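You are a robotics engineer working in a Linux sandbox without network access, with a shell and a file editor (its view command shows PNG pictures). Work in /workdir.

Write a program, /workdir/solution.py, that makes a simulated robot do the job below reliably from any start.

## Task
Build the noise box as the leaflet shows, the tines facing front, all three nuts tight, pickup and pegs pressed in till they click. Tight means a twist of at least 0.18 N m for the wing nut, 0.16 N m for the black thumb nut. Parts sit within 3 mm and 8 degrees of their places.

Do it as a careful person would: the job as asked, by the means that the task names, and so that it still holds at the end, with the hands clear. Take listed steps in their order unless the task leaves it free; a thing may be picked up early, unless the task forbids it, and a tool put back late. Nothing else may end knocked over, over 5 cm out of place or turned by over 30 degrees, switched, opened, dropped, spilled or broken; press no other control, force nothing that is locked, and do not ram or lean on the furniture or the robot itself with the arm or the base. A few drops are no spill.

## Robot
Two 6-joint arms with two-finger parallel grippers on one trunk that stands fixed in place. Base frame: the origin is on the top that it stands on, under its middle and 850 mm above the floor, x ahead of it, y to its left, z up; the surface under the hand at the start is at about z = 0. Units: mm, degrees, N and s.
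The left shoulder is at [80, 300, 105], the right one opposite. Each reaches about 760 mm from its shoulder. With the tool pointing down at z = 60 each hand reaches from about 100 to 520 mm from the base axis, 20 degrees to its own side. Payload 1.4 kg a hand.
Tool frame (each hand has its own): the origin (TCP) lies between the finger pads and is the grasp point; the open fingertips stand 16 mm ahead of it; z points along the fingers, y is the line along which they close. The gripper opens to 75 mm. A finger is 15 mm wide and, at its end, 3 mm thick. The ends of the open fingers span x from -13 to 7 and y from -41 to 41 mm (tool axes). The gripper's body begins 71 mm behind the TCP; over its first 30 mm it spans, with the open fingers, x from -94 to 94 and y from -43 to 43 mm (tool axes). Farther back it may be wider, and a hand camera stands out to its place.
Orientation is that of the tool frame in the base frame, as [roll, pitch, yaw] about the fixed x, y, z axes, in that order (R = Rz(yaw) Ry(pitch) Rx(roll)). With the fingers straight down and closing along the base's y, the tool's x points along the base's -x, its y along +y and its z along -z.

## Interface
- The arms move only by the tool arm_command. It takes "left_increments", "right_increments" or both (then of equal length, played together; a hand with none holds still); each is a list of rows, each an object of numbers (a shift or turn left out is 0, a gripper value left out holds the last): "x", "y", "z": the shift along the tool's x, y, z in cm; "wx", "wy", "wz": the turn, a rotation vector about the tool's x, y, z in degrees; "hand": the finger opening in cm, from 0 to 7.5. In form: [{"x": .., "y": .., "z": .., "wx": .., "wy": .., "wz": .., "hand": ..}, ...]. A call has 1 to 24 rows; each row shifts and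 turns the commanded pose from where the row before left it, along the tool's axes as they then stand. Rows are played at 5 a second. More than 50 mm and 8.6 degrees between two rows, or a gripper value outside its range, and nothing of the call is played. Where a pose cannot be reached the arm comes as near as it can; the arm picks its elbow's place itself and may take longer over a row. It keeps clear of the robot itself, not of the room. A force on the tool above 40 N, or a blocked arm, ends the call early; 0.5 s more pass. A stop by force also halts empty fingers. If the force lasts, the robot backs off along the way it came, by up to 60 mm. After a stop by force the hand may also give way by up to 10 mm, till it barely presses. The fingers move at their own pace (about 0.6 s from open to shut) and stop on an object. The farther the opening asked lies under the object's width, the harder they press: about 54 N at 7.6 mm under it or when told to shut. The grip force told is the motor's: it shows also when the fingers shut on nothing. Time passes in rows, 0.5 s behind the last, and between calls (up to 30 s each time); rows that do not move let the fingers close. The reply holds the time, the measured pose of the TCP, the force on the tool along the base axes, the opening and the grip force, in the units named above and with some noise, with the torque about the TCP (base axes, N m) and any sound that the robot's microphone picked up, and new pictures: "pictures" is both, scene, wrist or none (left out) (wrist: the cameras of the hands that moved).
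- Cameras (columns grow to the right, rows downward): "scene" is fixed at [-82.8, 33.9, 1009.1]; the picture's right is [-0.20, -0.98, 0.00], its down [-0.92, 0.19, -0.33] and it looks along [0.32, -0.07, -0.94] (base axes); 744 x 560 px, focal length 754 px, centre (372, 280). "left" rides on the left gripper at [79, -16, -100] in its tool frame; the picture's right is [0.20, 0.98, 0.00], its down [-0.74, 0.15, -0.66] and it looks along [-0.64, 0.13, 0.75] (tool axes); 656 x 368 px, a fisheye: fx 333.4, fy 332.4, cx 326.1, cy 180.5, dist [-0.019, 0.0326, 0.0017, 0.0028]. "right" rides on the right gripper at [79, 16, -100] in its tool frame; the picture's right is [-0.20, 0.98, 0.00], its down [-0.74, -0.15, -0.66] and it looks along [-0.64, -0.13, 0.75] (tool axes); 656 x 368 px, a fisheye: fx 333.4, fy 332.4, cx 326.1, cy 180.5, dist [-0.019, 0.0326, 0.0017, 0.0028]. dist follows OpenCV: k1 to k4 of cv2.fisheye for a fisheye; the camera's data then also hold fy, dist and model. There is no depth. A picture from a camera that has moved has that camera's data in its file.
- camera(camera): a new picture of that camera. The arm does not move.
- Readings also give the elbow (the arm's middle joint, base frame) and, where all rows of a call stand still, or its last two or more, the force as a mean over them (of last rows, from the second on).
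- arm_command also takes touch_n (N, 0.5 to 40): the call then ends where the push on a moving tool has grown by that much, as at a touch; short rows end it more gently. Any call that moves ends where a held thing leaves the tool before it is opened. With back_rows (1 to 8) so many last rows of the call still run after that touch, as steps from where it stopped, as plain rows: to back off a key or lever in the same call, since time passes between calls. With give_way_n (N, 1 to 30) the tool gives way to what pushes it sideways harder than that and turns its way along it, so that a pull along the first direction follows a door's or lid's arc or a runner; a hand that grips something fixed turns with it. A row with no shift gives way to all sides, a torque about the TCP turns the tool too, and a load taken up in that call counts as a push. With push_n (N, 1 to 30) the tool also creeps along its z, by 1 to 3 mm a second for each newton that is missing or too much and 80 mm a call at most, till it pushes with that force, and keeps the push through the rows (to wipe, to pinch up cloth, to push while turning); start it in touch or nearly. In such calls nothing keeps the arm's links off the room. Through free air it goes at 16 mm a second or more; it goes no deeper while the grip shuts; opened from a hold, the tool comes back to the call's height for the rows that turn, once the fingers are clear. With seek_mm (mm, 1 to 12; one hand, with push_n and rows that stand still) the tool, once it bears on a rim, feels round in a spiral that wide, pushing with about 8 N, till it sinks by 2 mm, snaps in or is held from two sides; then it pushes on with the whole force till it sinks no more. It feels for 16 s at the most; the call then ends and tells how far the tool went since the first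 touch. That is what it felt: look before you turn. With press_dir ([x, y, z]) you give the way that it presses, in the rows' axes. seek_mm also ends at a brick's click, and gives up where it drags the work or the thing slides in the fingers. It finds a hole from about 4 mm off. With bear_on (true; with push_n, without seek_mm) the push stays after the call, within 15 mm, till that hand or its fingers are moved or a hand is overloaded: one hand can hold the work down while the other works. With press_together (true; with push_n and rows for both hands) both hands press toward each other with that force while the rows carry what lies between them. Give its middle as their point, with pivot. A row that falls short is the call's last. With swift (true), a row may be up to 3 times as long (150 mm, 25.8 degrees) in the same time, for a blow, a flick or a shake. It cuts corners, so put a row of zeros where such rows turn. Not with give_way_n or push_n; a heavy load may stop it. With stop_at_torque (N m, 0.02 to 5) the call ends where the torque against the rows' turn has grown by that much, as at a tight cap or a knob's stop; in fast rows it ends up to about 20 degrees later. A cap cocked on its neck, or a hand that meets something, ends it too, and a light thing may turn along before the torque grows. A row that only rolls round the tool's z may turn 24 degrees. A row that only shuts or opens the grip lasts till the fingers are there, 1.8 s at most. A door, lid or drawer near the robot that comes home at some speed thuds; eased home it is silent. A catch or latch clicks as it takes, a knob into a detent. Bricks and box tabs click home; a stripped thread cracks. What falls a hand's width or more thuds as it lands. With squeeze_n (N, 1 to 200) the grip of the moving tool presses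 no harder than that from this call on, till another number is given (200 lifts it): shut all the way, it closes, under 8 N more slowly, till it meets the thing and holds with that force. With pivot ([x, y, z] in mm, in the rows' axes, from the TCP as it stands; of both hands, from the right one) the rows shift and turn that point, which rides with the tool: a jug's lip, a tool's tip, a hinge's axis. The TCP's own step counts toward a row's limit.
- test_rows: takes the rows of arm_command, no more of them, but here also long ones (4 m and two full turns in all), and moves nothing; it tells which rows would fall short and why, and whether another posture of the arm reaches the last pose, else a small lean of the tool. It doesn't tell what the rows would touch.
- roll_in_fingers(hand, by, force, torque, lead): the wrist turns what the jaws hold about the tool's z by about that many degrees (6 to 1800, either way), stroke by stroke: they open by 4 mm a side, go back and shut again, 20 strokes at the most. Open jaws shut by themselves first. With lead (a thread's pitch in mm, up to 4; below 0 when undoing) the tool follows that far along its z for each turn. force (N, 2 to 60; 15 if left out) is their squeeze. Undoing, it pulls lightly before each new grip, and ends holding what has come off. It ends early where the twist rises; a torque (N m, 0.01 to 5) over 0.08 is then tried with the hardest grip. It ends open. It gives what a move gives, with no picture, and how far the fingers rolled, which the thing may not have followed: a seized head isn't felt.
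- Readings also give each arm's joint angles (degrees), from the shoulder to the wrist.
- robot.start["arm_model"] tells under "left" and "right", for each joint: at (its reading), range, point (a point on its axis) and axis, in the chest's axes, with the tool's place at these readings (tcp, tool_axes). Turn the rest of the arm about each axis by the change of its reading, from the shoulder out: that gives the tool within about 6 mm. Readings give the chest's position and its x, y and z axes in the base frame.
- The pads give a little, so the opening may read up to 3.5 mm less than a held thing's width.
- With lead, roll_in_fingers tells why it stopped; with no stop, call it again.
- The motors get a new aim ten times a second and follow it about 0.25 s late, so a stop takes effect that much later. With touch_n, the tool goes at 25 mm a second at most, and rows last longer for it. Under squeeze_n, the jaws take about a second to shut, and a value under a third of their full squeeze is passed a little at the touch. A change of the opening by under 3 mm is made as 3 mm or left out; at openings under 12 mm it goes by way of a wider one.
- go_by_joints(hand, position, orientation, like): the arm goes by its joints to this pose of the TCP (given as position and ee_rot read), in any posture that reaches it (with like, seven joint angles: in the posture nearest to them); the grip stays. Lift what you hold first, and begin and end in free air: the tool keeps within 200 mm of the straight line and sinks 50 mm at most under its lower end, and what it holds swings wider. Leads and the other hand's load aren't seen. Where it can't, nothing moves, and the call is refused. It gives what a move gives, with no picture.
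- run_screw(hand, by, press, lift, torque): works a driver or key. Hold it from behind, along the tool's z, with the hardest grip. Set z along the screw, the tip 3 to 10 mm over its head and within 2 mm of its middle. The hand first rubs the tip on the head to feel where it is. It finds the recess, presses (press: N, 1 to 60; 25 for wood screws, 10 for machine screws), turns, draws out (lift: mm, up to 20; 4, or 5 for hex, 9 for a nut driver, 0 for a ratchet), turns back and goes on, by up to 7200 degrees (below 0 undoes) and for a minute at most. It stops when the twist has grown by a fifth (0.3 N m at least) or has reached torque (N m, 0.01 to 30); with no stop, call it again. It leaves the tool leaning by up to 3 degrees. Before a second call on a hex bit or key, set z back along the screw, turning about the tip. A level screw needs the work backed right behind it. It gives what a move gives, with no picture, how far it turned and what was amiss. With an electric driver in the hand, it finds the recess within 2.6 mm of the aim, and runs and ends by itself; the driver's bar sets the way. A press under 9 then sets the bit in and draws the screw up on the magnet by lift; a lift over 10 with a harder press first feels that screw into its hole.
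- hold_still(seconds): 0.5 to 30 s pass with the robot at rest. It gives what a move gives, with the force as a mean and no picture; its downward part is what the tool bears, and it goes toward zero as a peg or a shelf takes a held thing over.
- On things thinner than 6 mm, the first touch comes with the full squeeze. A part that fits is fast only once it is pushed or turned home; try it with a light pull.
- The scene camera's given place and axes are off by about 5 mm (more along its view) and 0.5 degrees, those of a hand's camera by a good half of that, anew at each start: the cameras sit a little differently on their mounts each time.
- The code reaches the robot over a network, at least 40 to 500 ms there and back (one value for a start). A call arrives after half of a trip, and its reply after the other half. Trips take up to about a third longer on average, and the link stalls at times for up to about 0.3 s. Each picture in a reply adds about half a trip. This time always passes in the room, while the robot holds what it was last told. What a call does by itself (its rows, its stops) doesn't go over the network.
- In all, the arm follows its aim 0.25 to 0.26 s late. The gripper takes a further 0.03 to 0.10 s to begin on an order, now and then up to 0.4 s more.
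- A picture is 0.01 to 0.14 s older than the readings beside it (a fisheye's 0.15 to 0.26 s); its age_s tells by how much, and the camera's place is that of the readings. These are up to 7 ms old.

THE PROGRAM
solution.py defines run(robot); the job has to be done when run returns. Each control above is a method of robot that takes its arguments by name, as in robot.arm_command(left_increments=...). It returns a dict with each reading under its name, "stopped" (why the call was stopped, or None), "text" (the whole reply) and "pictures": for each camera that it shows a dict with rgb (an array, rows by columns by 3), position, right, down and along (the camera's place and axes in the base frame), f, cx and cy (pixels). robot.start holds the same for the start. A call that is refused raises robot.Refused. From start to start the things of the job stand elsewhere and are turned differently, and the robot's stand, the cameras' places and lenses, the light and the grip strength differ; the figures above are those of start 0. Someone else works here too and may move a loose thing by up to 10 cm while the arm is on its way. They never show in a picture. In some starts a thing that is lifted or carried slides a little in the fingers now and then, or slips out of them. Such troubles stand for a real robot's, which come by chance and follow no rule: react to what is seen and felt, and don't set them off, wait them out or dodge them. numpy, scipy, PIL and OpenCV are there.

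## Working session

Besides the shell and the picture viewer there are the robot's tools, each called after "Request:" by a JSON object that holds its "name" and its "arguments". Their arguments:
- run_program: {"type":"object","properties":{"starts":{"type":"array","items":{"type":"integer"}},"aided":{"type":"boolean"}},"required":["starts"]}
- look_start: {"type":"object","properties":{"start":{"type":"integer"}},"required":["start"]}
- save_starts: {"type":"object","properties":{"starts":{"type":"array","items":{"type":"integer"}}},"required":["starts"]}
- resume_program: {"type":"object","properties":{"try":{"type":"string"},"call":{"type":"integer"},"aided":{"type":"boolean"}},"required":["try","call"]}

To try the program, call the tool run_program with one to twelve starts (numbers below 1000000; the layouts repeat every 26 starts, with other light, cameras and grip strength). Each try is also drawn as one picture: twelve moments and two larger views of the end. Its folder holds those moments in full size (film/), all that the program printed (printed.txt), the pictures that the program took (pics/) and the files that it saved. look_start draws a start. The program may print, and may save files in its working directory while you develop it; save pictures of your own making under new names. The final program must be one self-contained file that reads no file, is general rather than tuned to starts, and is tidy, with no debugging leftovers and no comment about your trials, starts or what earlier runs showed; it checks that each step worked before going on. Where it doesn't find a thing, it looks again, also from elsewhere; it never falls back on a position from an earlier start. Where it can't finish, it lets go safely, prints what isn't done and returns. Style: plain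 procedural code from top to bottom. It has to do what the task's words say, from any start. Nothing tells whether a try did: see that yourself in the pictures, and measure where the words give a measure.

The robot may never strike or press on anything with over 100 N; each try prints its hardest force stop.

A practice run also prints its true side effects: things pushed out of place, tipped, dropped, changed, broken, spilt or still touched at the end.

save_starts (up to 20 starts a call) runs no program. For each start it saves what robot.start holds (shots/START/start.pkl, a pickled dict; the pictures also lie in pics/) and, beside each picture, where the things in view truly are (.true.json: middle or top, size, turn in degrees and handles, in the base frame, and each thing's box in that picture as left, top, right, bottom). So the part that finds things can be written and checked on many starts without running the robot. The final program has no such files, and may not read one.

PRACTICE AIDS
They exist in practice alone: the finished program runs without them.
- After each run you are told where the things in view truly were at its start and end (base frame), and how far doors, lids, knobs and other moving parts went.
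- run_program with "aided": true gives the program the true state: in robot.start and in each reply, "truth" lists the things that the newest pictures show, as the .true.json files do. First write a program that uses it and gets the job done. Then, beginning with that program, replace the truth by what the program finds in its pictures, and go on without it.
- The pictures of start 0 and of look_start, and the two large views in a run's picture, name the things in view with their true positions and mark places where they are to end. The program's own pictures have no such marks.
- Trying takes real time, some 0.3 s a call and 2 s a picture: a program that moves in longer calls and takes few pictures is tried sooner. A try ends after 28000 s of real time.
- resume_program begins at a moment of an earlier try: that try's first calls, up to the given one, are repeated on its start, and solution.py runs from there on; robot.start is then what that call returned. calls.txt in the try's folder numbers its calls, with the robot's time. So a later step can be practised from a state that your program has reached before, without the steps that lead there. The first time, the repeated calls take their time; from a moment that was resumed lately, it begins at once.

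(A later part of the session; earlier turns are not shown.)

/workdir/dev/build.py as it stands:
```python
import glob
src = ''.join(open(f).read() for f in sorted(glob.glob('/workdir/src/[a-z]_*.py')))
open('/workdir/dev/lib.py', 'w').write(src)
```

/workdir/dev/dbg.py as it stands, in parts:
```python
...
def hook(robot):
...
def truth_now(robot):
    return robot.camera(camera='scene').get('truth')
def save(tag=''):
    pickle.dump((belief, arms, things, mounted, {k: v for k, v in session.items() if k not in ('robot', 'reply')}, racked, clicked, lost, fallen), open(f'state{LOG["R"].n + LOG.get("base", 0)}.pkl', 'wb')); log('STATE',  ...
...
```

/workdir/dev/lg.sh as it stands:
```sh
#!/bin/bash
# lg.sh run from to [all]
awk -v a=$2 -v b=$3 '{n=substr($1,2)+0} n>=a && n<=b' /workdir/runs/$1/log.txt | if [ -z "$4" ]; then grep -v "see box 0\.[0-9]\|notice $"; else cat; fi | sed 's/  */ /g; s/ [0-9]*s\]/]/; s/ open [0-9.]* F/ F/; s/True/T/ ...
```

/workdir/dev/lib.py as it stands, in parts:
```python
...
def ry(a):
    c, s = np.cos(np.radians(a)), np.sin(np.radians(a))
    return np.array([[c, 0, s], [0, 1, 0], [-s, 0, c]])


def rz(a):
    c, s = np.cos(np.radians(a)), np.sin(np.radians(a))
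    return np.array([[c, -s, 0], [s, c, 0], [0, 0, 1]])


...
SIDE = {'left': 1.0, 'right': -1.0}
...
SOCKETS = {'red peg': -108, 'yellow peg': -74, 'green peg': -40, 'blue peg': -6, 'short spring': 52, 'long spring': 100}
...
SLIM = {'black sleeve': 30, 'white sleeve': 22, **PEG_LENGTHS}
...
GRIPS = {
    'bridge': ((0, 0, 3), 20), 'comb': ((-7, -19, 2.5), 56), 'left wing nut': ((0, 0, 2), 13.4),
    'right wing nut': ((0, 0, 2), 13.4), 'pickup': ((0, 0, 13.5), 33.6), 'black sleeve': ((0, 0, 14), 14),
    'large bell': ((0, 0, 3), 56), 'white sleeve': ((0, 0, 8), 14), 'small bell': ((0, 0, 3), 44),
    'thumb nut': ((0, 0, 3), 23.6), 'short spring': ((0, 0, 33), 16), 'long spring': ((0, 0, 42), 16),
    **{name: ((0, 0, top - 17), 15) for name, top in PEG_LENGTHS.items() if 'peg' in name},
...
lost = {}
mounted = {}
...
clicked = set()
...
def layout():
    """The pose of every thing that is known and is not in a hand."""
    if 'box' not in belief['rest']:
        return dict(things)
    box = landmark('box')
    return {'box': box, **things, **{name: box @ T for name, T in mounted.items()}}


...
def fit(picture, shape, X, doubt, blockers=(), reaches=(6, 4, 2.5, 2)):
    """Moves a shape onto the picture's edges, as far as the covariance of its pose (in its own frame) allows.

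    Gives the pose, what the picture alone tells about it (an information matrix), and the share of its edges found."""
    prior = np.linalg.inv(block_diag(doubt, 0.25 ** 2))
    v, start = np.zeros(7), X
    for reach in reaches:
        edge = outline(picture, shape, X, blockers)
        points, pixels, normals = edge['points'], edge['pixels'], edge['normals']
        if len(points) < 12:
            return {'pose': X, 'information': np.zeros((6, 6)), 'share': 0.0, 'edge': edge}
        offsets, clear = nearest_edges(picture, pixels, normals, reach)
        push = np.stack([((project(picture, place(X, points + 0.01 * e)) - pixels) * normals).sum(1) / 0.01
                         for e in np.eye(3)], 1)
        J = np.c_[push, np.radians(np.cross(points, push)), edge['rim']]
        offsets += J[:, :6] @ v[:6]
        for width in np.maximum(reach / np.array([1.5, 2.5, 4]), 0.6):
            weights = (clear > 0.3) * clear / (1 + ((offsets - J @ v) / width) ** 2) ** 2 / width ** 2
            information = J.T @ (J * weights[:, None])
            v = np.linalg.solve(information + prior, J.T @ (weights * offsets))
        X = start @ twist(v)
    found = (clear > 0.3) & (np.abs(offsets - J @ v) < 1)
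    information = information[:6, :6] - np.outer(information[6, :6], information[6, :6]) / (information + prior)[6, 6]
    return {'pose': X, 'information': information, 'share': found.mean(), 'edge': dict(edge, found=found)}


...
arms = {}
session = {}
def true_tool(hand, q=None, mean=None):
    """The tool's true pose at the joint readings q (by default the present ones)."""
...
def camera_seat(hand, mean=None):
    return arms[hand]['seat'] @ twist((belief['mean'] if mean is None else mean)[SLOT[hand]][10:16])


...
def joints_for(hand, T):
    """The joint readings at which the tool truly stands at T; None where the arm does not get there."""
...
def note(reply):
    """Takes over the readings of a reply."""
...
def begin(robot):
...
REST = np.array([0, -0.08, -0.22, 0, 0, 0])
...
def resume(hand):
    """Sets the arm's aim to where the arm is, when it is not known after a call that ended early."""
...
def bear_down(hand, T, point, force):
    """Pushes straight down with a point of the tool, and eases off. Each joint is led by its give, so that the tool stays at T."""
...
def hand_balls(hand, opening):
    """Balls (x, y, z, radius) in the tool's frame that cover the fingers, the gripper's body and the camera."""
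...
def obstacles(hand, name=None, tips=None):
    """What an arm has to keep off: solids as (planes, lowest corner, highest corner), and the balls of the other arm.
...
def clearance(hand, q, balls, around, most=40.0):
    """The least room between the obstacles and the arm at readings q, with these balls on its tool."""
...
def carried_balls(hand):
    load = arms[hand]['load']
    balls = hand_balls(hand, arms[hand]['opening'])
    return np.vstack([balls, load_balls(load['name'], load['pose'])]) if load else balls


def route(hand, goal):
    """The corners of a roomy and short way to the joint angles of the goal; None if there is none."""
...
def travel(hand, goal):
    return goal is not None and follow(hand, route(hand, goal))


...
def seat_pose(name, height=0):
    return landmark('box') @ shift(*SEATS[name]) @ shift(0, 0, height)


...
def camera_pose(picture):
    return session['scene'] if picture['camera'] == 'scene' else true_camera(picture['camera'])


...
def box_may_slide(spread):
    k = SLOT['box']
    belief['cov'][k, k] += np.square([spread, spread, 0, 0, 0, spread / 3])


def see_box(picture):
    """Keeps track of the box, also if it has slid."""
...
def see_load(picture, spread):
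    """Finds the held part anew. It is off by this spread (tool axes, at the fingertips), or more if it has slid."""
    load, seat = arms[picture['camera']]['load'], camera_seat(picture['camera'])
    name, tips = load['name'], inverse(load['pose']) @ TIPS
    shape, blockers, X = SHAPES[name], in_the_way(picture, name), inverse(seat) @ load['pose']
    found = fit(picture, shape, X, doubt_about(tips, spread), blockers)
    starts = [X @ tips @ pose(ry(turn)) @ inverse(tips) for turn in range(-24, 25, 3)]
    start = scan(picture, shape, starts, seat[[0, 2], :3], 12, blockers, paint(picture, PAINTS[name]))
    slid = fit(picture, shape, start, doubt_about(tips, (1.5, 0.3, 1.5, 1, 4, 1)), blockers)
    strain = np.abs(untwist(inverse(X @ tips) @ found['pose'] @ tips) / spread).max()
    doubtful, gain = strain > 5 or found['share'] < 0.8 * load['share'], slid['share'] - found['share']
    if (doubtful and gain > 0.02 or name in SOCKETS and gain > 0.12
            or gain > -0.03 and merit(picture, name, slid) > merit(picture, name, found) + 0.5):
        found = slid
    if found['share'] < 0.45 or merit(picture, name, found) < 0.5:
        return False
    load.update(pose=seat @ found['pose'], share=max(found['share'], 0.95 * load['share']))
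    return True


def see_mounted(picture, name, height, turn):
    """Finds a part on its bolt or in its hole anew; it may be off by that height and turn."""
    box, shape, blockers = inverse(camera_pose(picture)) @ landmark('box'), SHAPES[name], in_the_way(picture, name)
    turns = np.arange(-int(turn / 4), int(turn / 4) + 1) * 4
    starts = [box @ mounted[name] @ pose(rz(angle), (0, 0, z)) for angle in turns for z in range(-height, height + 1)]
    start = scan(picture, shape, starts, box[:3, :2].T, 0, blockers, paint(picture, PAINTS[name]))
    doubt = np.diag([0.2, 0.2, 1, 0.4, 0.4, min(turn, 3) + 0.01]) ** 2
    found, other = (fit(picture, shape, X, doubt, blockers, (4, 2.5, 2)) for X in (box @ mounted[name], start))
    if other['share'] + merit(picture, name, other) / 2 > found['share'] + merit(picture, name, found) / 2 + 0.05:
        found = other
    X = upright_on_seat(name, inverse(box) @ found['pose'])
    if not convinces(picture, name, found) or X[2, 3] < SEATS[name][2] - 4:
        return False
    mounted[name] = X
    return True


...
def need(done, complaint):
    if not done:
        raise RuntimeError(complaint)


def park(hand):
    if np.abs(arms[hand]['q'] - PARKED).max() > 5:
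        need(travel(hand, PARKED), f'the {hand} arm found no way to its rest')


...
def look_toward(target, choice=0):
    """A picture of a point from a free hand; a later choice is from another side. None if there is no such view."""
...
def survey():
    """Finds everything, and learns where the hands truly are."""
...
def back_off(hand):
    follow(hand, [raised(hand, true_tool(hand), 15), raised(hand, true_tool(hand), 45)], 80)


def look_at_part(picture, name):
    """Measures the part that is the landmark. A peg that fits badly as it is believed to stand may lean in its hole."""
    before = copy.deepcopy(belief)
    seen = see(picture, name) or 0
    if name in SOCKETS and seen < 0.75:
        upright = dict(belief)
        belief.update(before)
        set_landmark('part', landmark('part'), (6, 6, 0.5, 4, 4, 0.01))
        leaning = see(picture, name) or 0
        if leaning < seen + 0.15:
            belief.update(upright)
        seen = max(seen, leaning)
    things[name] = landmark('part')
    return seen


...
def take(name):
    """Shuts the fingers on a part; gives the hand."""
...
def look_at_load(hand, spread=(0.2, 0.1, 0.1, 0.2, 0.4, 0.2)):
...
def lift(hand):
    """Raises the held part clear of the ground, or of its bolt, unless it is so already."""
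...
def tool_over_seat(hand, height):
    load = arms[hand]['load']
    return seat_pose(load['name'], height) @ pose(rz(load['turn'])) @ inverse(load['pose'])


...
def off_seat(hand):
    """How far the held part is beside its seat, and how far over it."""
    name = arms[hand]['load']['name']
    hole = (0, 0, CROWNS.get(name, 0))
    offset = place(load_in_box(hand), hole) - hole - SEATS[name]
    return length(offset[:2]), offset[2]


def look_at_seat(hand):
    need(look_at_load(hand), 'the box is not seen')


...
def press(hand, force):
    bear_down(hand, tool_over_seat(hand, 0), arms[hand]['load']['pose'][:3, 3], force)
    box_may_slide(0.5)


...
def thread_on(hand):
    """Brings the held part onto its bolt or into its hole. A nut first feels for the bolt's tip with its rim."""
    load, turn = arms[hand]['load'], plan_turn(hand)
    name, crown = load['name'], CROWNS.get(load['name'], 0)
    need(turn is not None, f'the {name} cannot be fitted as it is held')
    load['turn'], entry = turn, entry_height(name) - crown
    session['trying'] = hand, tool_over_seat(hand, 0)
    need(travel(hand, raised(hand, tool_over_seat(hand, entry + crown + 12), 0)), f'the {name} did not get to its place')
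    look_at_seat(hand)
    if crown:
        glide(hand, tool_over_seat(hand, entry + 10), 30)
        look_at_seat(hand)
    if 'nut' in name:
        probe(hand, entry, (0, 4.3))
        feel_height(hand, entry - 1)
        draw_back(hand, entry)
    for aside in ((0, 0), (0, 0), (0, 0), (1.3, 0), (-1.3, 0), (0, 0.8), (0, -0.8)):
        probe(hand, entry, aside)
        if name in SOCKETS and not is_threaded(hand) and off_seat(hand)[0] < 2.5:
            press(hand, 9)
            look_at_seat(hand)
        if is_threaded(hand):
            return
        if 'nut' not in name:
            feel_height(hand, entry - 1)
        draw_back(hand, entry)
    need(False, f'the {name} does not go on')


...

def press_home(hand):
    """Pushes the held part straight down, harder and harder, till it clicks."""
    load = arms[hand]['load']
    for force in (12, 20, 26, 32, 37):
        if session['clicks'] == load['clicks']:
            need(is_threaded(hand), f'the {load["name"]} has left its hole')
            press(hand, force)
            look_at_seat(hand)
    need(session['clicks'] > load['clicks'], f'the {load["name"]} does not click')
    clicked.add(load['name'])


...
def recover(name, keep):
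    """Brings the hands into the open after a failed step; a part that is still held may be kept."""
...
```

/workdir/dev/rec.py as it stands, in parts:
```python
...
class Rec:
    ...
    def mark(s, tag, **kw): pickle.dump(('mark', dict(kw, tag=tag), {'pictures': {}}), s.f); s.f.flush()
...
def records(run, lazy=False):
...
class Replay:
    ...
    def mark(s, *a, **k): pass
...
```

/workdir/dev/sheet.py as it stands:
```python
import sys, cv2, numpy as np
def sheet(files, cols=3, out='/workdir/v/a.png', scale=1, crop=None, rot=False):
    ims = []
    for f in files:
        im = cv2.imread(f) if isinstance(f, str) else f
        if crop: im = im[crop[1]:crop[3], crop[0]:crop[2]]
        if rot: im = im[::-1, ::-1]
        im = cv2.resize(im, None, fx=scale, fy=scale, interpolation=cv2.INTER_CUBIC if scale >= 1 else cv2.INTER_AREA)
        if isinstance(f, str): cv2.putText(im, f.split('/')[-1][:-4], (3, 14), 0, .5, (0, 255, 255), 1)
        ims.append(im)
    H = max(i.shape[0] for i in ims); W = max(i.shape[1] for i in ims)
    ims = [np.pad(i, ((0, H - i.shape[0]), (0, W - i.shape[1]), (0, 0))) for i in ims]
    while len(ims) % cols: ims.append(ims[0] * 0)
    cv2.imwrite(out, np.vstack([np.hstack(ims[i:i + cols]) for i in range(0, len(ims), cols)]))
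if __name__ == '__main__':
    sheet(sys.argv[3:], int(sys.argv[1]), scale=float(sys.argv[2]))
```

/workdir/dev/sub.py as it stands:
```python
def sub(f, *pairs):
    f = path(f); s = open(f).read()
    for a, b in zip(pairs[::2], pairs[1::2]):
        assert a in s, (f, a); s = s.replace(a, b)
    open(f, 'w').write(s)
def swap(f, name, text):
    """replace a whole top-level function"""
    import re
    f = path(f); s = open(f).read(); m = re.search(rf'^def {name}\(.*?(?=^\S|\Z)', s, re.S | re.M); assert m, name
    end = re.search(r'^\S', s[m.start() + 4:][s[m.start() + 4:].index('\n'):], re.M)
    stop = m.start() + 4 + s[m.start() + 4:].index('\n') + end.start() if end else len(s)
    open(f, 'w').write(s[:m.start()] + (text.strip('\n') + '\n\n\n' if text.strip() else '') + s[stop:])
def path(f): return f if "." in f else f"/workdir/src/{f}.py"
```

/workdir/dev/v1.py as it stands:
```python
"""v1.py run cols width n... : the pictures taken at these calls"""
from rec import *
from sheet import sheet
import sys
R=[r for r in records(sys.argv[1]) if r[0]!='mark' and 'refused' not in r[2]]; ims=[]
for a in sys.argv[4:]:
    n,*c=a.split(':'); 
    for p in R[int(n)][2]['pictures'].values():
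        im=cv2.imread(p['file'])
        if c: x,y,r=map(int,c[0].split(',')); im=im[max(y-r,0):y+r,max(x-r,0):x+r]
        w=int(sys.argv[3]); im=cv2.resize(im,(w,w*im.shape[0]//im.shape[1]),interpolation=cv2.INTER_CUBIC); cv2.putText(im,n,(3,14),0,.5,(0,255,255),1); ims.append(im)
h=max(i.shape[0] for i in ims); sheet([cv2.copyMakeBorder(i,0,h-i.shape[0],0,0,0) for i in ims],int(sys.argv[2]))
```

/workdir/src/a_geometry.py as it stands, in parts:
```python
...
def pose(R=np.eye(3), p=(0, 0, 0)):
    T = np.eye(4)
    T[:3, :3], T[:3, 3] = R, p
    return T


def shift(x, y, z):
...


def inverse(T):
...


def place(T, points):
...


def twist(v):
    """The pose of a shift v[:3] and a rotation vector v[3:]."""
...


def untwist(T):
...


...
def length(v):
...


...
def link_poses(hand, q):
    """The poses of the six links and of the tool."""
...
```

View /workdir/runs/029_start115/film.png

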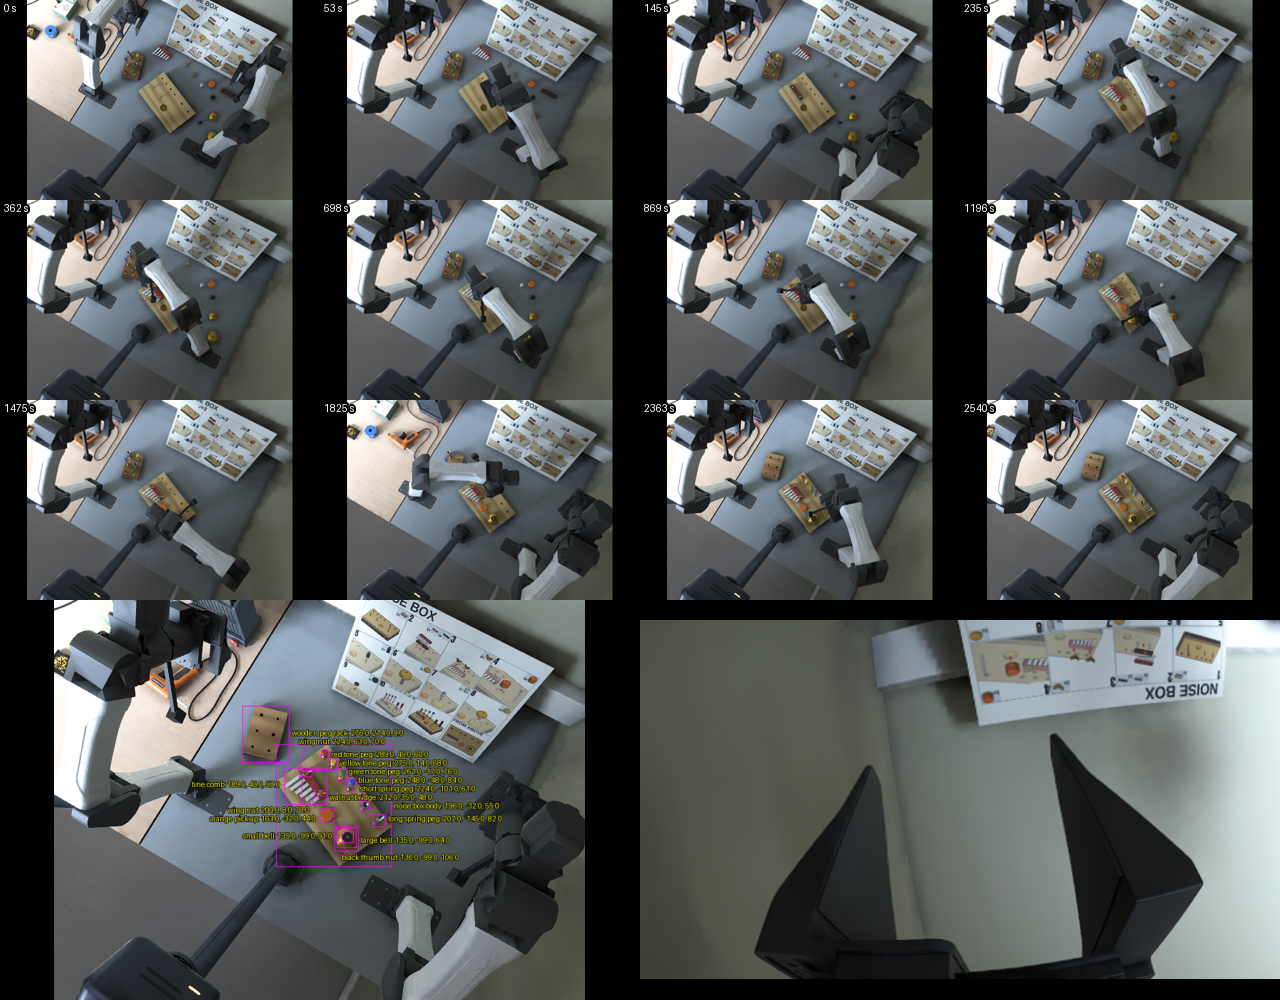

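```bash
cd /workdir; bash dev/lg.sh 029_start108 838 862; cd dev; python3 show.py 029_start115 4 450 941r 941 944r 944;  cp ../v/a.png ../v/b.png; python3 show.py 029_start108 5 360 846 850 852 854 856 864 866 872 877 890; python3 -c "
import cv2, numpy as np
a, b = cv2.imread('/workdir/v/a.png'), cv2.imread('/workdir/v/b.png'); cv2.imwrite('/workdir/v/a.png', np.vstack([b, a]))"
```

```text
[838] mounted blue peg T 0.90/1.85 87 z 0 yaw -105
[838] STATE 838 before short spring
[838] PLAN short spring ('left', 'tilt 8')
[841] travel left T [236.1 235.6 113.4]
[842] see short spring 0.75 0.75/1.25 69 [1.5 0.1 -1.0 -0.1 -0.1 0]
[844] see short spring 0.7254901960784313 0.73/1.30 74 [1.5 0.2 -1.4 0.1 -0.1 0]
[844] see short spring 0.7378640776699029 0.74/1.28 76 [1.2 0.4 -1.2 0.4 -1.0 0]
[844] settle T 0 [-0.6 1.2 -0.4 -0.2 0 0.3]
[845] glide T [-0.6 0.7 -0.4 -0.1 0.1 0.2]
[846] see short spring 0.71875 0.72/1.27 92 [1.1 -0.1 -0.9 0.1 -0.1 0]
[846] see short spring 0.6829268292682927 0.68/1.27 84 [1.0 0.3 -1.5 0.9 0.4 0]
[847] settle T 1 [-0.3 0.5 -0.8 -0.3 -0.4 -0.2]
[848] see short spring 0.5813953488372093 0.58/1.19 75 [0.4 0 -0.3 0.1 0 0]
[848] see short spring 0.768 0.77/1.37 96 [0.8 1.0 -1.2 1.7 0.6 0]
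[852] settle T 4 [0.2 -0.1 -0.6 0.1 -0.2 0.7]
[853] see short spring 0.7769230769230769 0.78/1.44 101 [0.5 0 -0.2 -0.3 0.3 0]
[855] load T 0.79/1.42 71 [0.5 0.2 0 0.6 -0.2 0] rel [-297.5 22.3 -25.0 1.3 -4.8 -6.2] F [-0.3 -0.2 -0.6]
[856] glide T [0.5 0.1 0.3 -0.1 -0.2 0]
[857] load T 0.76/1.23 78 [0.1 0 0 0.1 -0.2 0] rel [-297.3 21.8 -1.3 1.2 -4.9 -6.2] F [0.2 -0.3 -0.3]
[857] turn 330
[858] travel left T [249.1 -64.7 103.6]
[859] load T 0.75/1.32 75 [0 0.1 0 0.2 0 0] rel [1.2 -0.3 22.3 -0.2 -0.2 -0.6] F [0 -0.3 0.3]
[861] settle T 2 [0.3 -0.3 0.2 -1.4 -0.8 2.0]
[862] load T 0.77/1.23 77 [-0.1 0.1 0 0.1 0.1 0] rel [0.2 0.5 15.7 -0.6 0.5 -2.0] F [0.3 -1.8 0.8]
no fit at 850
no fit at 852
no fit at 854
no fit at 856
```

View /workdir/v/a.png

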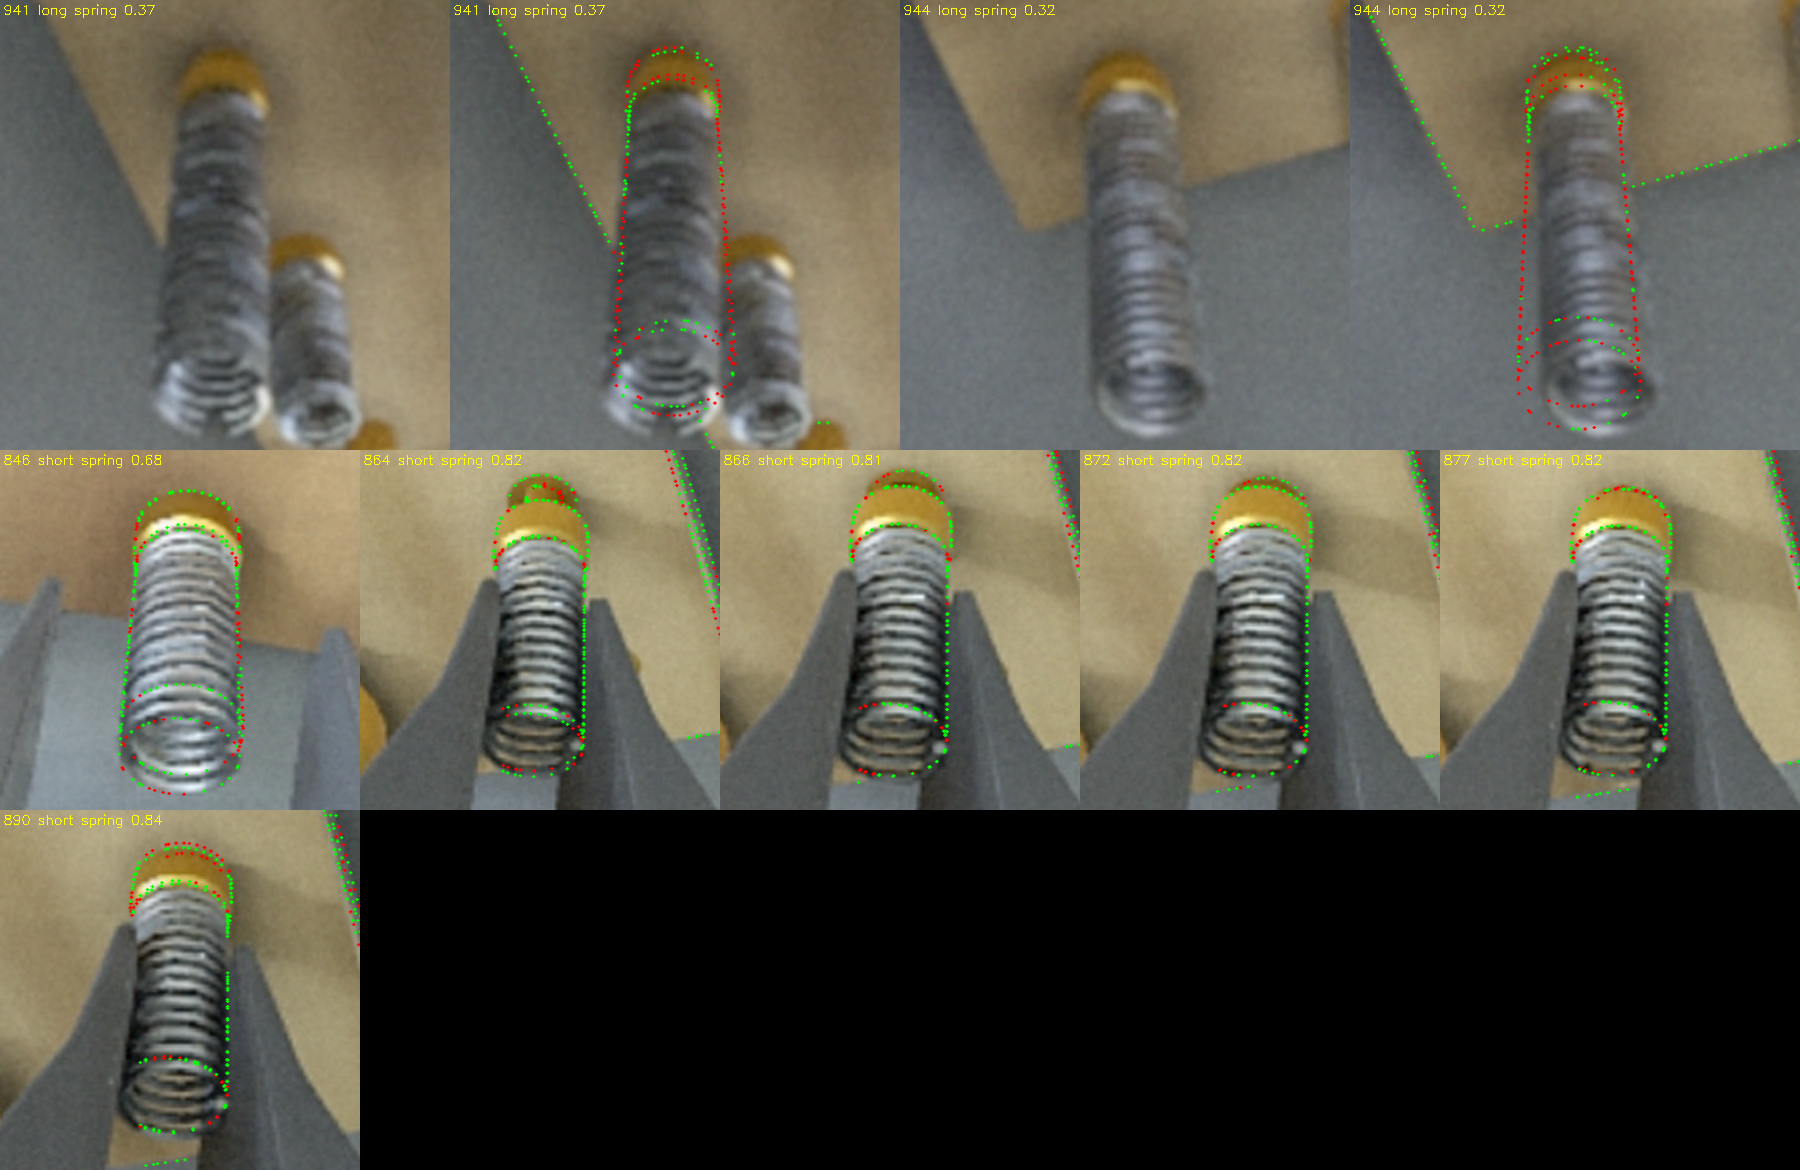

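```bash
cd /workdir; bash dev/lg.sh 029_start122 519 560 all | cut -c1-130; cd dev; python3 v1.py 029_start122 3 600 535 536 537 538 539 540 541 542 543 544 545 546
```

```text
[520] see box 0.9528985507246377 0.95/1.32 263 [0.1 0 0.2 -0.1 0 0]
[520] load T 0.96/1.50 53 [-0.1 0 0.2 0.2 0.1 0] rel [140.4 16.6 -75.7 0.3 0.3 89.7] F [1.0 0.4 0.4]
[521] glide T [0.9 0.1 -0.6 0 0.1 0]
[522] see box 0.9618320610687023 0.96/1.41 252 [0 0 0.1 -0.1 0 0]
[522] load T 0.91/1.45 50 [-0.1 0 0 0 0 0] rel [140.5 15.6 -51.4 0.4 0.3 89.7] F [0.8 -0.5 -0.2]
[522] turn 165
[523] STOP stopped in row 5 (right hand): the held thing left the tool; the commanded pose is now the
[524] travel right False [220.3 -207.3 96.1]
[524] TROUBLE the white sleeve did not get to its place
[529] travel right T [287.2 -298.6 355.0]
[531] travel right T [171.0 -147.3 163.4]
[533] see box 0.8226086956521739 0.82/1.37 473 [0.7 0.5 0 0 0 -0.1]
[533] mounted white sleeve False 0.31/0.33 17 z 0 yaw 0
[535] travel right T [194.6 -152.0 163.7]
[536] see box 0.8394495412844036 0.84/1.37 366 [0.9 0.2 -0.4 0.1 -0.2 0]
[536] mounted white sleeve False 0.23/0.23 13 z 0 yaw 0
[539] travel right T [173.7 -146.3 166.2]
[540] see box 0.823943661971831 0.82/1.38 468 [0.8 -0.1 -0.2 0 -0.1 0]
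[540] notice 
[541] travel right T [287.8 -297.3 350.8]
[543] travel left T [167.2 37.8 139.3]
[545] see box 0.819634703196347 0.82/1.62 359 [-1.4 -0.6 -0.4 -0.4 0 -0.1]
[545] notice 
[546] travel left T [289.7 299.9 356.6]
[548] travel right T [359.8 -281.3 154.0]
[549] notice leaflet [476.5 -32.0 0] moved 8
[551] travel right T [186.8 -277.0 96.8]
[552] see box 0.9779005524861878 0.98/1.50 177 [0.5 -0.9 -0.7 -0.1 -0.1 0.1]
[552] notice 
[554] travel right T [382.8 -93.7 94.8]
[555] see box 1.0 1.00/1.99 228 [1.5 0.1 -0.6 0 -0.2 0.1]
[555] notice 
[557] travel right T [89.1 -142.5 96.7]
[558] see box 0.8553459119496856 0.86/1.30 408 [0.3 0.7 0.2 0.3 0 0]
[558] notice 
[559] travel right T [289.1 -299.9 355.6]
```

View /workdir/v/a.png

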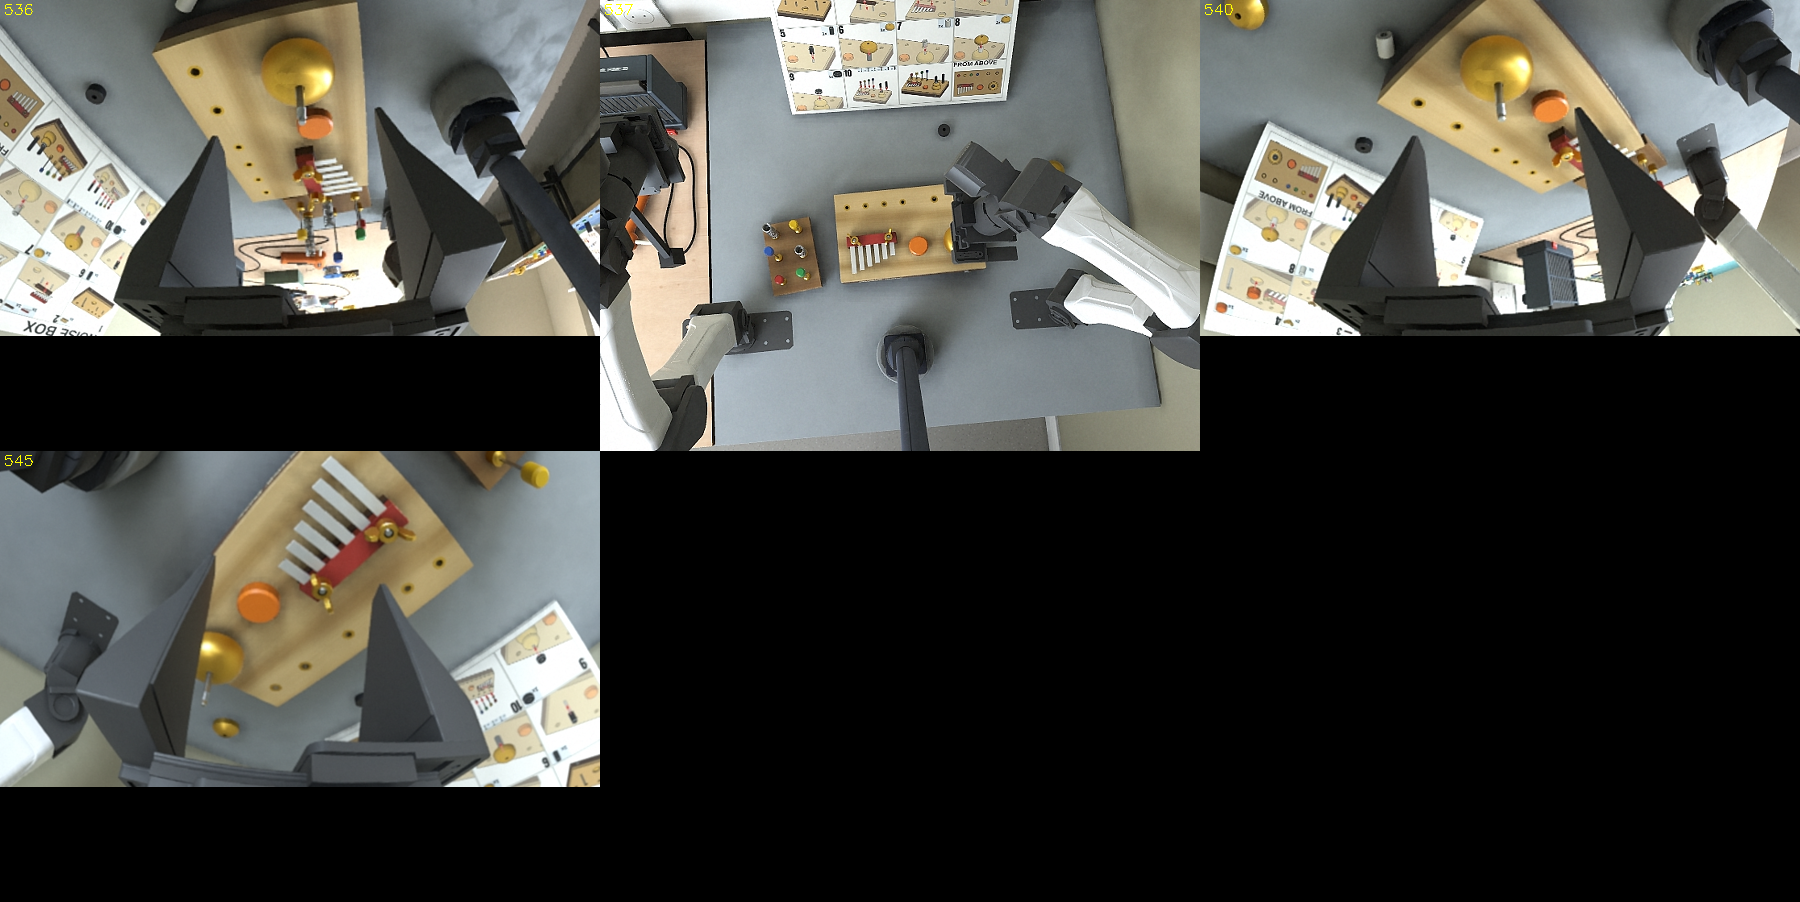

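```bash
cd /workdir; for r in runs/0[12]*; do [ -f $r/log.txt ] && grep -H -A2 "STOP.*held thing" $r/log.txt | grep -v "^--" | sed 's/runs\///; s/\/log.txt//; s/stopped in row/row/; s/: the held thing.*//' | tr '\n' ' ' | sed 's/ 0[0-9]*_start[0-9]*-\[[0-9]* [0-9]*s\]//g; s/  */ /g' | cut -c1-400 | grep . ; done
```

```text
018_start3:[453 1025s] STOP row 15 (right hand) turned right 176 False 20 Tz 0.04 box [236.1 -1.5 -98.9] see box False 0.10 39 [-0.2 0.9 0.2 0.1 0.1 0.5] grow 0.02 018_start3:[511 1142s] STOP row 4 (right hand) turned right 181 False 30 Tz 0.06 box [236.1 -1.5 -98.9] see box False 0.14 52 [-0.1 -0.2 -0.8 -0.1 -0.0 -0.4] grow 0.01 
024_start17:[192 400s] STOP row 5 (right hand) travel right False [244.9 -192.7 118.0] TROUBLE the large bell did not get to its place 
026_start11:[531 1233s] STOP row 6 (right hand) travel right False [232.0 -195.6 112.0] TROUBLE the small bell did not get to its place 
028_start29:[497 1252s] STOP row 5 (right hand) travel right False [239.0 -278.7 77.4] TROUBLE the large bell did not get to its place 
028_start38:[268 665s] STOP row 6 (left hand) glide False [-0.8 0.8 -0.5 -0.0 -0.1 0.0] TROUBLE the right wing nut cannot be lifted 
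028_start40:[47 96s] STOP row 7 (right hand) travel right False [418.0 -140.9 84.5] TROUBLE the bridge did not get to its place 028_start40:[442 1056s] STOP row 5 (right hand) travel right False [382.1 -156.8 131.0] TROUBLE the pickup did not get to its place 
029_start114:[912 2018s] STOP row 5 (left hand) travel left False [332.4 118.4 133.0] TROUBLE the short spring did not get to its place 
029_start121:[46 101s] STOP row 6 (right hand) glide False [-0.7 0.2 -0.1 0.0 0.0 0.0] TROUBLE the bridge cannot be lifted 
029_start122:[523 1390s] STOP row 5 (right hand) travel right False [220.3 -207.3 96.1] TROUBLE the white sleeve did not get to its place 
```

```bash
cd /workdir; bash dev/lg.sh 029_start114 908 935 all | cut -c1-130; cd dev; python3 v1.py 029_start114 3 600 910 911 927 928 929 930 931 932 933 934 935 936 937
```

```text
[909] see box 0.9209621993127147 0.92/1.49 268 [0.5 -0.4 -0.4 0 0 0]
[909] load T 0.60/1.28 43 [1.0 0.4 0 0.4 -1.6 0] rel [-213.8 112.1 -25.4 -0.3 -1.6 -14.4] F [0.5 -0.2 -0.2]
[910] glide T [-0.2 -0.1 0.9 -0.3 -0.5 -0.1]
[911] see box 0.94 0.94/1.51 282 [0.5 0.4 -0.8 0 -0.1 0.1]
[911] load T 0.66/1.25 51 [0.1 0 0 0.1 -0.1 0] rel [-214.0 111.4 -2.2 -0.8 -1.4 -14.4] F [1.0 -1.1 0.5]
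[911] turn 315
[912] STOP stopped in row 5 (left hand): the held thing left the tool; the commanded pose is now the 
[913] travel left False [332.4 118.4 133.0]
[913] TROUBLE the short spring did not get to its place
[917] travel left T [282.4 307.7 348.4]
[920] travel right T [261.3 -73.8 132.2]
[922] see box 0.995475113122172 1.00/1.94 220 [-0.1 -0.4 -0.2 -0.1 0.1 0.1]
[922] mounted short spring False 0.11/0.47 10 z 0 yaw 0
[924] travel right T [260.8 -141.2 169.5]
[925] see box 0.9571984435797666 0.96/1.67 246 [0.7 -0.1 -1.0 -0.1 -0.4 0.2]
[925] mounted short spring False 0.07/0.50 5 z 0 yaw 0
[928] travel right T [260.1 -73.8 131.3]
[929] see box 0.9853479853479854 0.99/1.93 269 [0.3 -0.1 -0.2 0 0 0.1]
[929] notice 
[930] travel right T [292.4 -294.8 359.1]
[932] travel left T [219.3 58.5 151.1]
[934] see box 0.8669201520912547 0.87/1.80 228 [-1.4 -0.4 0.1 0 0 0]
[934] notice 
[935] travel left T [282.7 307.8 345.9]
```

View /workdir/v/a.png

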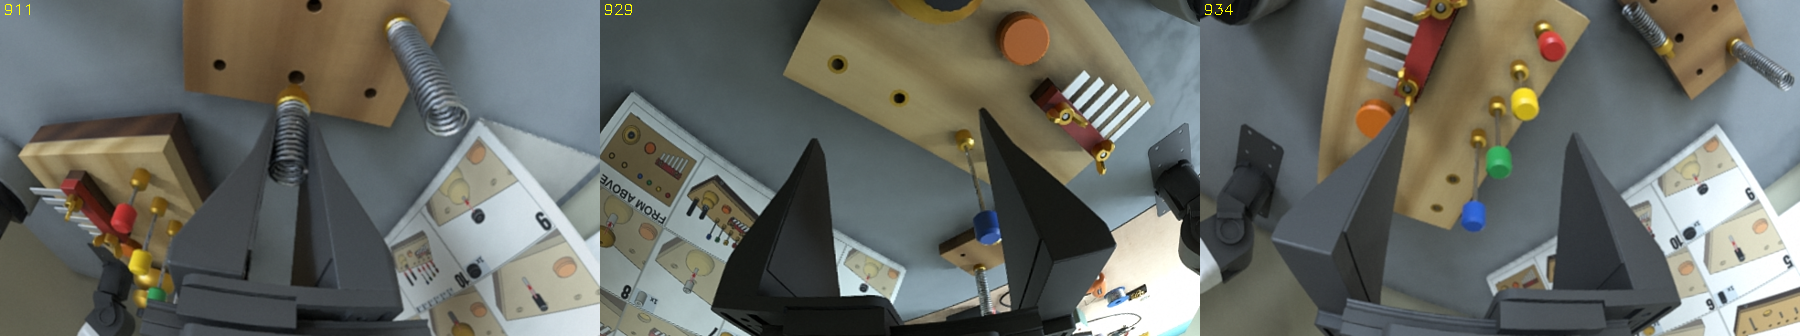

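```bash
cd /workdir/dev; cat tru.py | head -40; python3 - <<'E'
from rec import records
R = records('029_start114')
for n in (934,):
    for t in R[n][2]['truth']:
        if 'spring' in t['name'] or 'rack' in t['name']: print(t)
R = records('029_start122')
for t in R[540][2]['truth']:
    if 'sleeve' in t['name']: print(t)
E
```

```text
from lib import *
import lib, pickle, json
np.set_printoptions(precision=2, suppress=True, linewidth=200)
TN = {'walnut bridge': 'bridge', 'tine comb': 'comb', 'orange pickup': 'pickup', 'long black sleeve': 'black sleeve', 'short white sleeve': 'white sleeve', 'black thumb nut': 'thumb nut', 'large bell': 'large bell', 'small bell': 'small bell',
      'red tone peg': 'red peg', 'yellow tone peg': 'yellow peg', 'green tone peg': 'green peg', 'blue tone peg': 'blue peg', 'short spring peg': 'short spring', 'long spring peg': 'long spring'}
HOLE = {'red peg': 0, 'green peg': 1, 'blue peg': 2, 'short spring': 3, 'long spring': 4, 'yellow peg': 5}
def true_things(truth):
    out = {}; wings = []
    for t in truth:
        T = pose(rz(t['yaw']), t['centre'][:2] + [t['foot_top_z'][0]])
        if t['name'] == 'noise box body': out['box'] = shift(0, 0, BOX_TOP) @ T
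        elif t['name'] == 'wing nut': wings.append(T)
        elif t['name'] == 'wooden peg rack': pass
        elif t['name'] in TN: out[TN[t['name']]] = T @ shift(0, 24, 0) if t['name'] == 'tine comb' else T
    for n, T in zip(('left wing nut', 'right wing nut'), sorted(wings, key=lambda T: -T[1, 3])): out[n] = T
    return out
def add_stand(out):
    have = [n for n in HOLE if n in out]
    A = np.array([STAND_HOLES[n] for n in have], float); B = np.array([out[n][:2, 3] for n in have]); a, b = A - A.mean(0), B - B.mean(0)
    yaw = np.degrees(np.arctan2((a[:, 0] * b[:, 1] - a[:, 1] * b[:, 0]).sum(), (a * b).sum())); R = rz(yaw)
    S = pose(R, np.r_[B.mean(0) - R[:2, :2] @ A.mean(0), 0]); out['stand'] = S
    err = max(length(place(S, (*STAND_HOLES[n], 6))[:2] - out[n][:2, 3]) for n in have)
    for n in HOLE: out.setdefault(n, S @ shift(*STAND_HOLES[n], 6))
    return err
def shot(s):
    d = pickle.load(open(f'/workdir/shots/{s}/start.pkl', 'rb')); tr = []
    for c in ('scene', 'left', 'right'):
        for t in json.load(open(f'/workdir/shots/{s}/pics/000_{c}.true.json'))['things']:
            if not any(u['name'] == t['name'] and u['centre'] == t['centre'] for u in tr): tr.append(t)
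    return d, true_things(tr)
class Fake:
    def __init__(s, d): s.start = d
{'name': 'short spring peg', 'centre': [299.0, 153.0, 26.0], 'size': [17.0, 17.0, 60.0], 'yaw': 93.0, 'tilt': 90, 'foot_top_z': [14.0, 39.0]}
{'name': 'long spring peg', 'centre': [370.0, 215.0, 50.0], 'size': [17.0, 17.0, 88.0], 'yaw': -91.0, 'tilt': 0, 'foot_top_z': [6.0, 94.0]}
{'name': 'wooden peg rack', 'centre': [326.0, 194.0, 9.0], 'size': [88.0, 132.0, 18.0], 'yaw': -91.0, 'tilt': 0, 'foot_top_z': [0.0, 18.0]}
{'name': 'long black sleeve', 'centre': [190.0, -112.0, 58.0], 'size': [15.0, 14.0, 30.0], 'yaw': -15.0, 'tilt': 0, 'foot_top_z': [43.0, 73.0]}
{'name': 'short white sleeve', 'centre': [264.0, -176.0, 7.0], 'size': [15.0, 14.0, 22.0], 'yaw': 133.0, 'tilt': 90, 'foot_top_z': [-2.0, 16.0]}
```

```bash
cd /workdir/dev; cat > /tmp/e.py <<'E'
from sub import *
sub('d_vision', "'share': 0.0, 'edge': edge}", "'share': 0.0, 'edge': dict(edge, found=np.zeros(len(points), bool))}")
sub('i_seeing', """    doubtful, gain = strain > 5 or found['share'] < 0.8 * load['share'], slid['share'] - found['share']
    if (doubtful and gain > 0.02 or name in SOCKETS and gain > 0.12
""", """    doubtful = strain > 5 or found['share'] < 0.8 * load['share']
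    gain = ((slid['edge']['found'] - 1 / 3).sum() - (found['edge']['found'] - 1 / 3).sum()) / max(len(found['edge']['found']), 20)
    if (doubtful and gain > 0.02 or 'peg' in name and gain > 0.1
""",
    """    starts = [box @ mounted[name] @ pose(rz(angle), (0, 0, z)) for angle in turns for z in range(-height, height + 1)]
""", """    leans = (0, -3, 3, -6, 6) if name in SOCKETS and name not in clicked else (0,)
    starts = [box @ mounted[name] @ twist(np.r_[0, 0, step]) for step in itertools.product(range(-height, height + 1), leans, leans, turns)]
""",
    "doubt = np.diag([0.2, 0.2, 1, 0.4, 0.4, min(turn, 3) + 0.01]) ** 2", "doubt = np.diag([0.2, 0.2, 1, 0.4 * len(leans), 0.4 * len(leans), min(turn, 3) + 0.01]) ** 2")
sub('j_steps', "if name in SOCKETS and seen < 0.75:", "if name in SOCKETS and seen < (0.75 if 'peg' in name else 0.45):")
swap('j_steps', 'press', '''def press(hand, force, lean=0):
    """Pushes the held part toward its seat, leaning it by that much about the line along which the fingers close."""
    foot = arms[hand]['load']['pose'][:3, 3]
    bear_down(hand, tool_over_seat(hand, 0) @ pose(ry(lean), foot) @ shift(*-foot), foot, force)
    box_may_slide(0.5)
    look_at_seat(hand)
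''')
swap('j_steps', 'press_home', '''def press_home(hand):
    """Pushes the held part down till it clicks: harder and harder, and rocking it in case it is wedged."""
    load = arms[hand]['load']
    for force, lean in ((12, 0), (20, 0), (26, 0), (26, 4), (26, -4), (32, 0), (26, 8), (26, -8), (37, 0)):
        if session['clicks'] == load['clicks']:
            beside, over = off_seat(hand)
            need(beside < 5 and over > -5, f'the {load["name"]} has left its hole')
            press(hand, force, lean)
    need(session['clicks'] > load['clicks'], f'the {load["name"]} does not click')
    clicked.add(load['name'])
''')
sub('j_steps', """            press(hand, 9)
            look_at_seat(hand)
""", """            press(hand, 9)
""")
E
PYTHONPATH=. python3 /tmp/e.py && python3 build.py
cat > exp13.py <<'E'
"""drops parts and takes pictures of them"""
from dbg import *
import os, re
def throw(hand, name, rng):
    T0 = true_tool(hand)
    if name in SLIM:
        d = lib.seat_pose(name)[:3, 3] - T0[:3, 3]; d[2] = 0; d = rz(rng.uniform(-50, 50)) @ d / length(d)
        up = rng.uniform(4, 11) + 3 * (name in SOCKETS); step = rng.uniform(6, 13)
        path = [joints_for(hand, shift(*(d * step * k + (0, 0, up * k))) @ T0) for k in range(1, 7)]
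        path = [q + REST for q in path if q is not None] or [arms[hand]['aim']]
    else:
        best = None
        for a in (110, -110, 95, -95, 80, -80, 65, -65, 50, -50):
            for spin in (0, 45, -45, 90, -90):
                q = joints_for(hand, shift(0, 0, 55) @ pose(rz(spin) @ T0[:3, :3] @ ry(a), T0[:3, 3]))
                if q is not None and best is None and lib.clearance(hand, q, lib.carried_balls(hand), lib.obstacles(hand)) > 10 and place(true_tool(hand, q), lib.hand_balls(hand, 30)[:, :3])[:, 2].min() > 35 and lib.route(hand, q): best = q
        if best is not None: lib.travel(hand, best)
        path = [arms[hand]['aim']] * 3
    rows, last = [], arms[hand]['aim']
    for q in path:
        s = untwist(inverse(link_poses(hand, last)[-1]) @ link_poses(hand, q)[-1]) / (10, 10, 10, 1, 1, 1); last = q
        rows.append(dict(zip(('x', 'y', 'z', 'wx', 'wy', 'wz'), s.tolist())))
    rows[min(2, len(rows) - 1)]['hand'] = min(GRIPS[name][1] + 25, 75) / 10
    lib.note(session['robot'].arm_command(**{hand + '_increments': rows + [{}] * 3})); lib.resume(hand)
    lost[name], arms[hand]['load'] = true_tool(hand) @ arms[hand]['load']['pose'], None
    lib.back_off(hand); lib.park(hand)
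def run(robot):
    start = int(re.findall(r'\d+', os.getcwd())[-1]); rng = np.random.default_rng(start)
    R = hook(robot); begin(R); lib.survey()
    flat = ['large bell', 'small bell', 'pickup', 'bridge', 'thumb nut', 'comb']
    pegs = list(SOCKETS)
    names = [('left wing nut', 'right wing nut')[start % 2], flat[start % 6], ('black sleeve', 'white sleeve')[start // 2 % 2], pegs[start % 6], pegs[(start + 3) % 6]]
    for name in names:
        try:
            hand = lib.take(name); lib.lift(hand); lib.look_at_load(hand); throw(hand, name, rng)
            save('dropped ' + name)
            for choice in range(2):
                target = lost[name][:3, 3] * (1, 1, 0)
                picture = lib.look_toward(target, choice)
                if picture:
                    lib.see_box(picture); R.mark('view', name=name, C=camera_pose(picture), seat=camera_seat(picture['camera']), layout=layout(), opening=arms[picture['camera']]['opening'])
            for h in SIDE: lib.park(h)
        except RuntimeError as e: print(name, e); lib.recover(name, False)
    for t in truth_now(R):
        if t.get('tilt'): print(t['name'], t['centre'], t['tilt'], end='; ')
E
cat > ../solution.py <<'E'
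import sys; sys.path.insert(0,'/workdir/dev')
from exp13 import run
E
```

```text
(no output)
```

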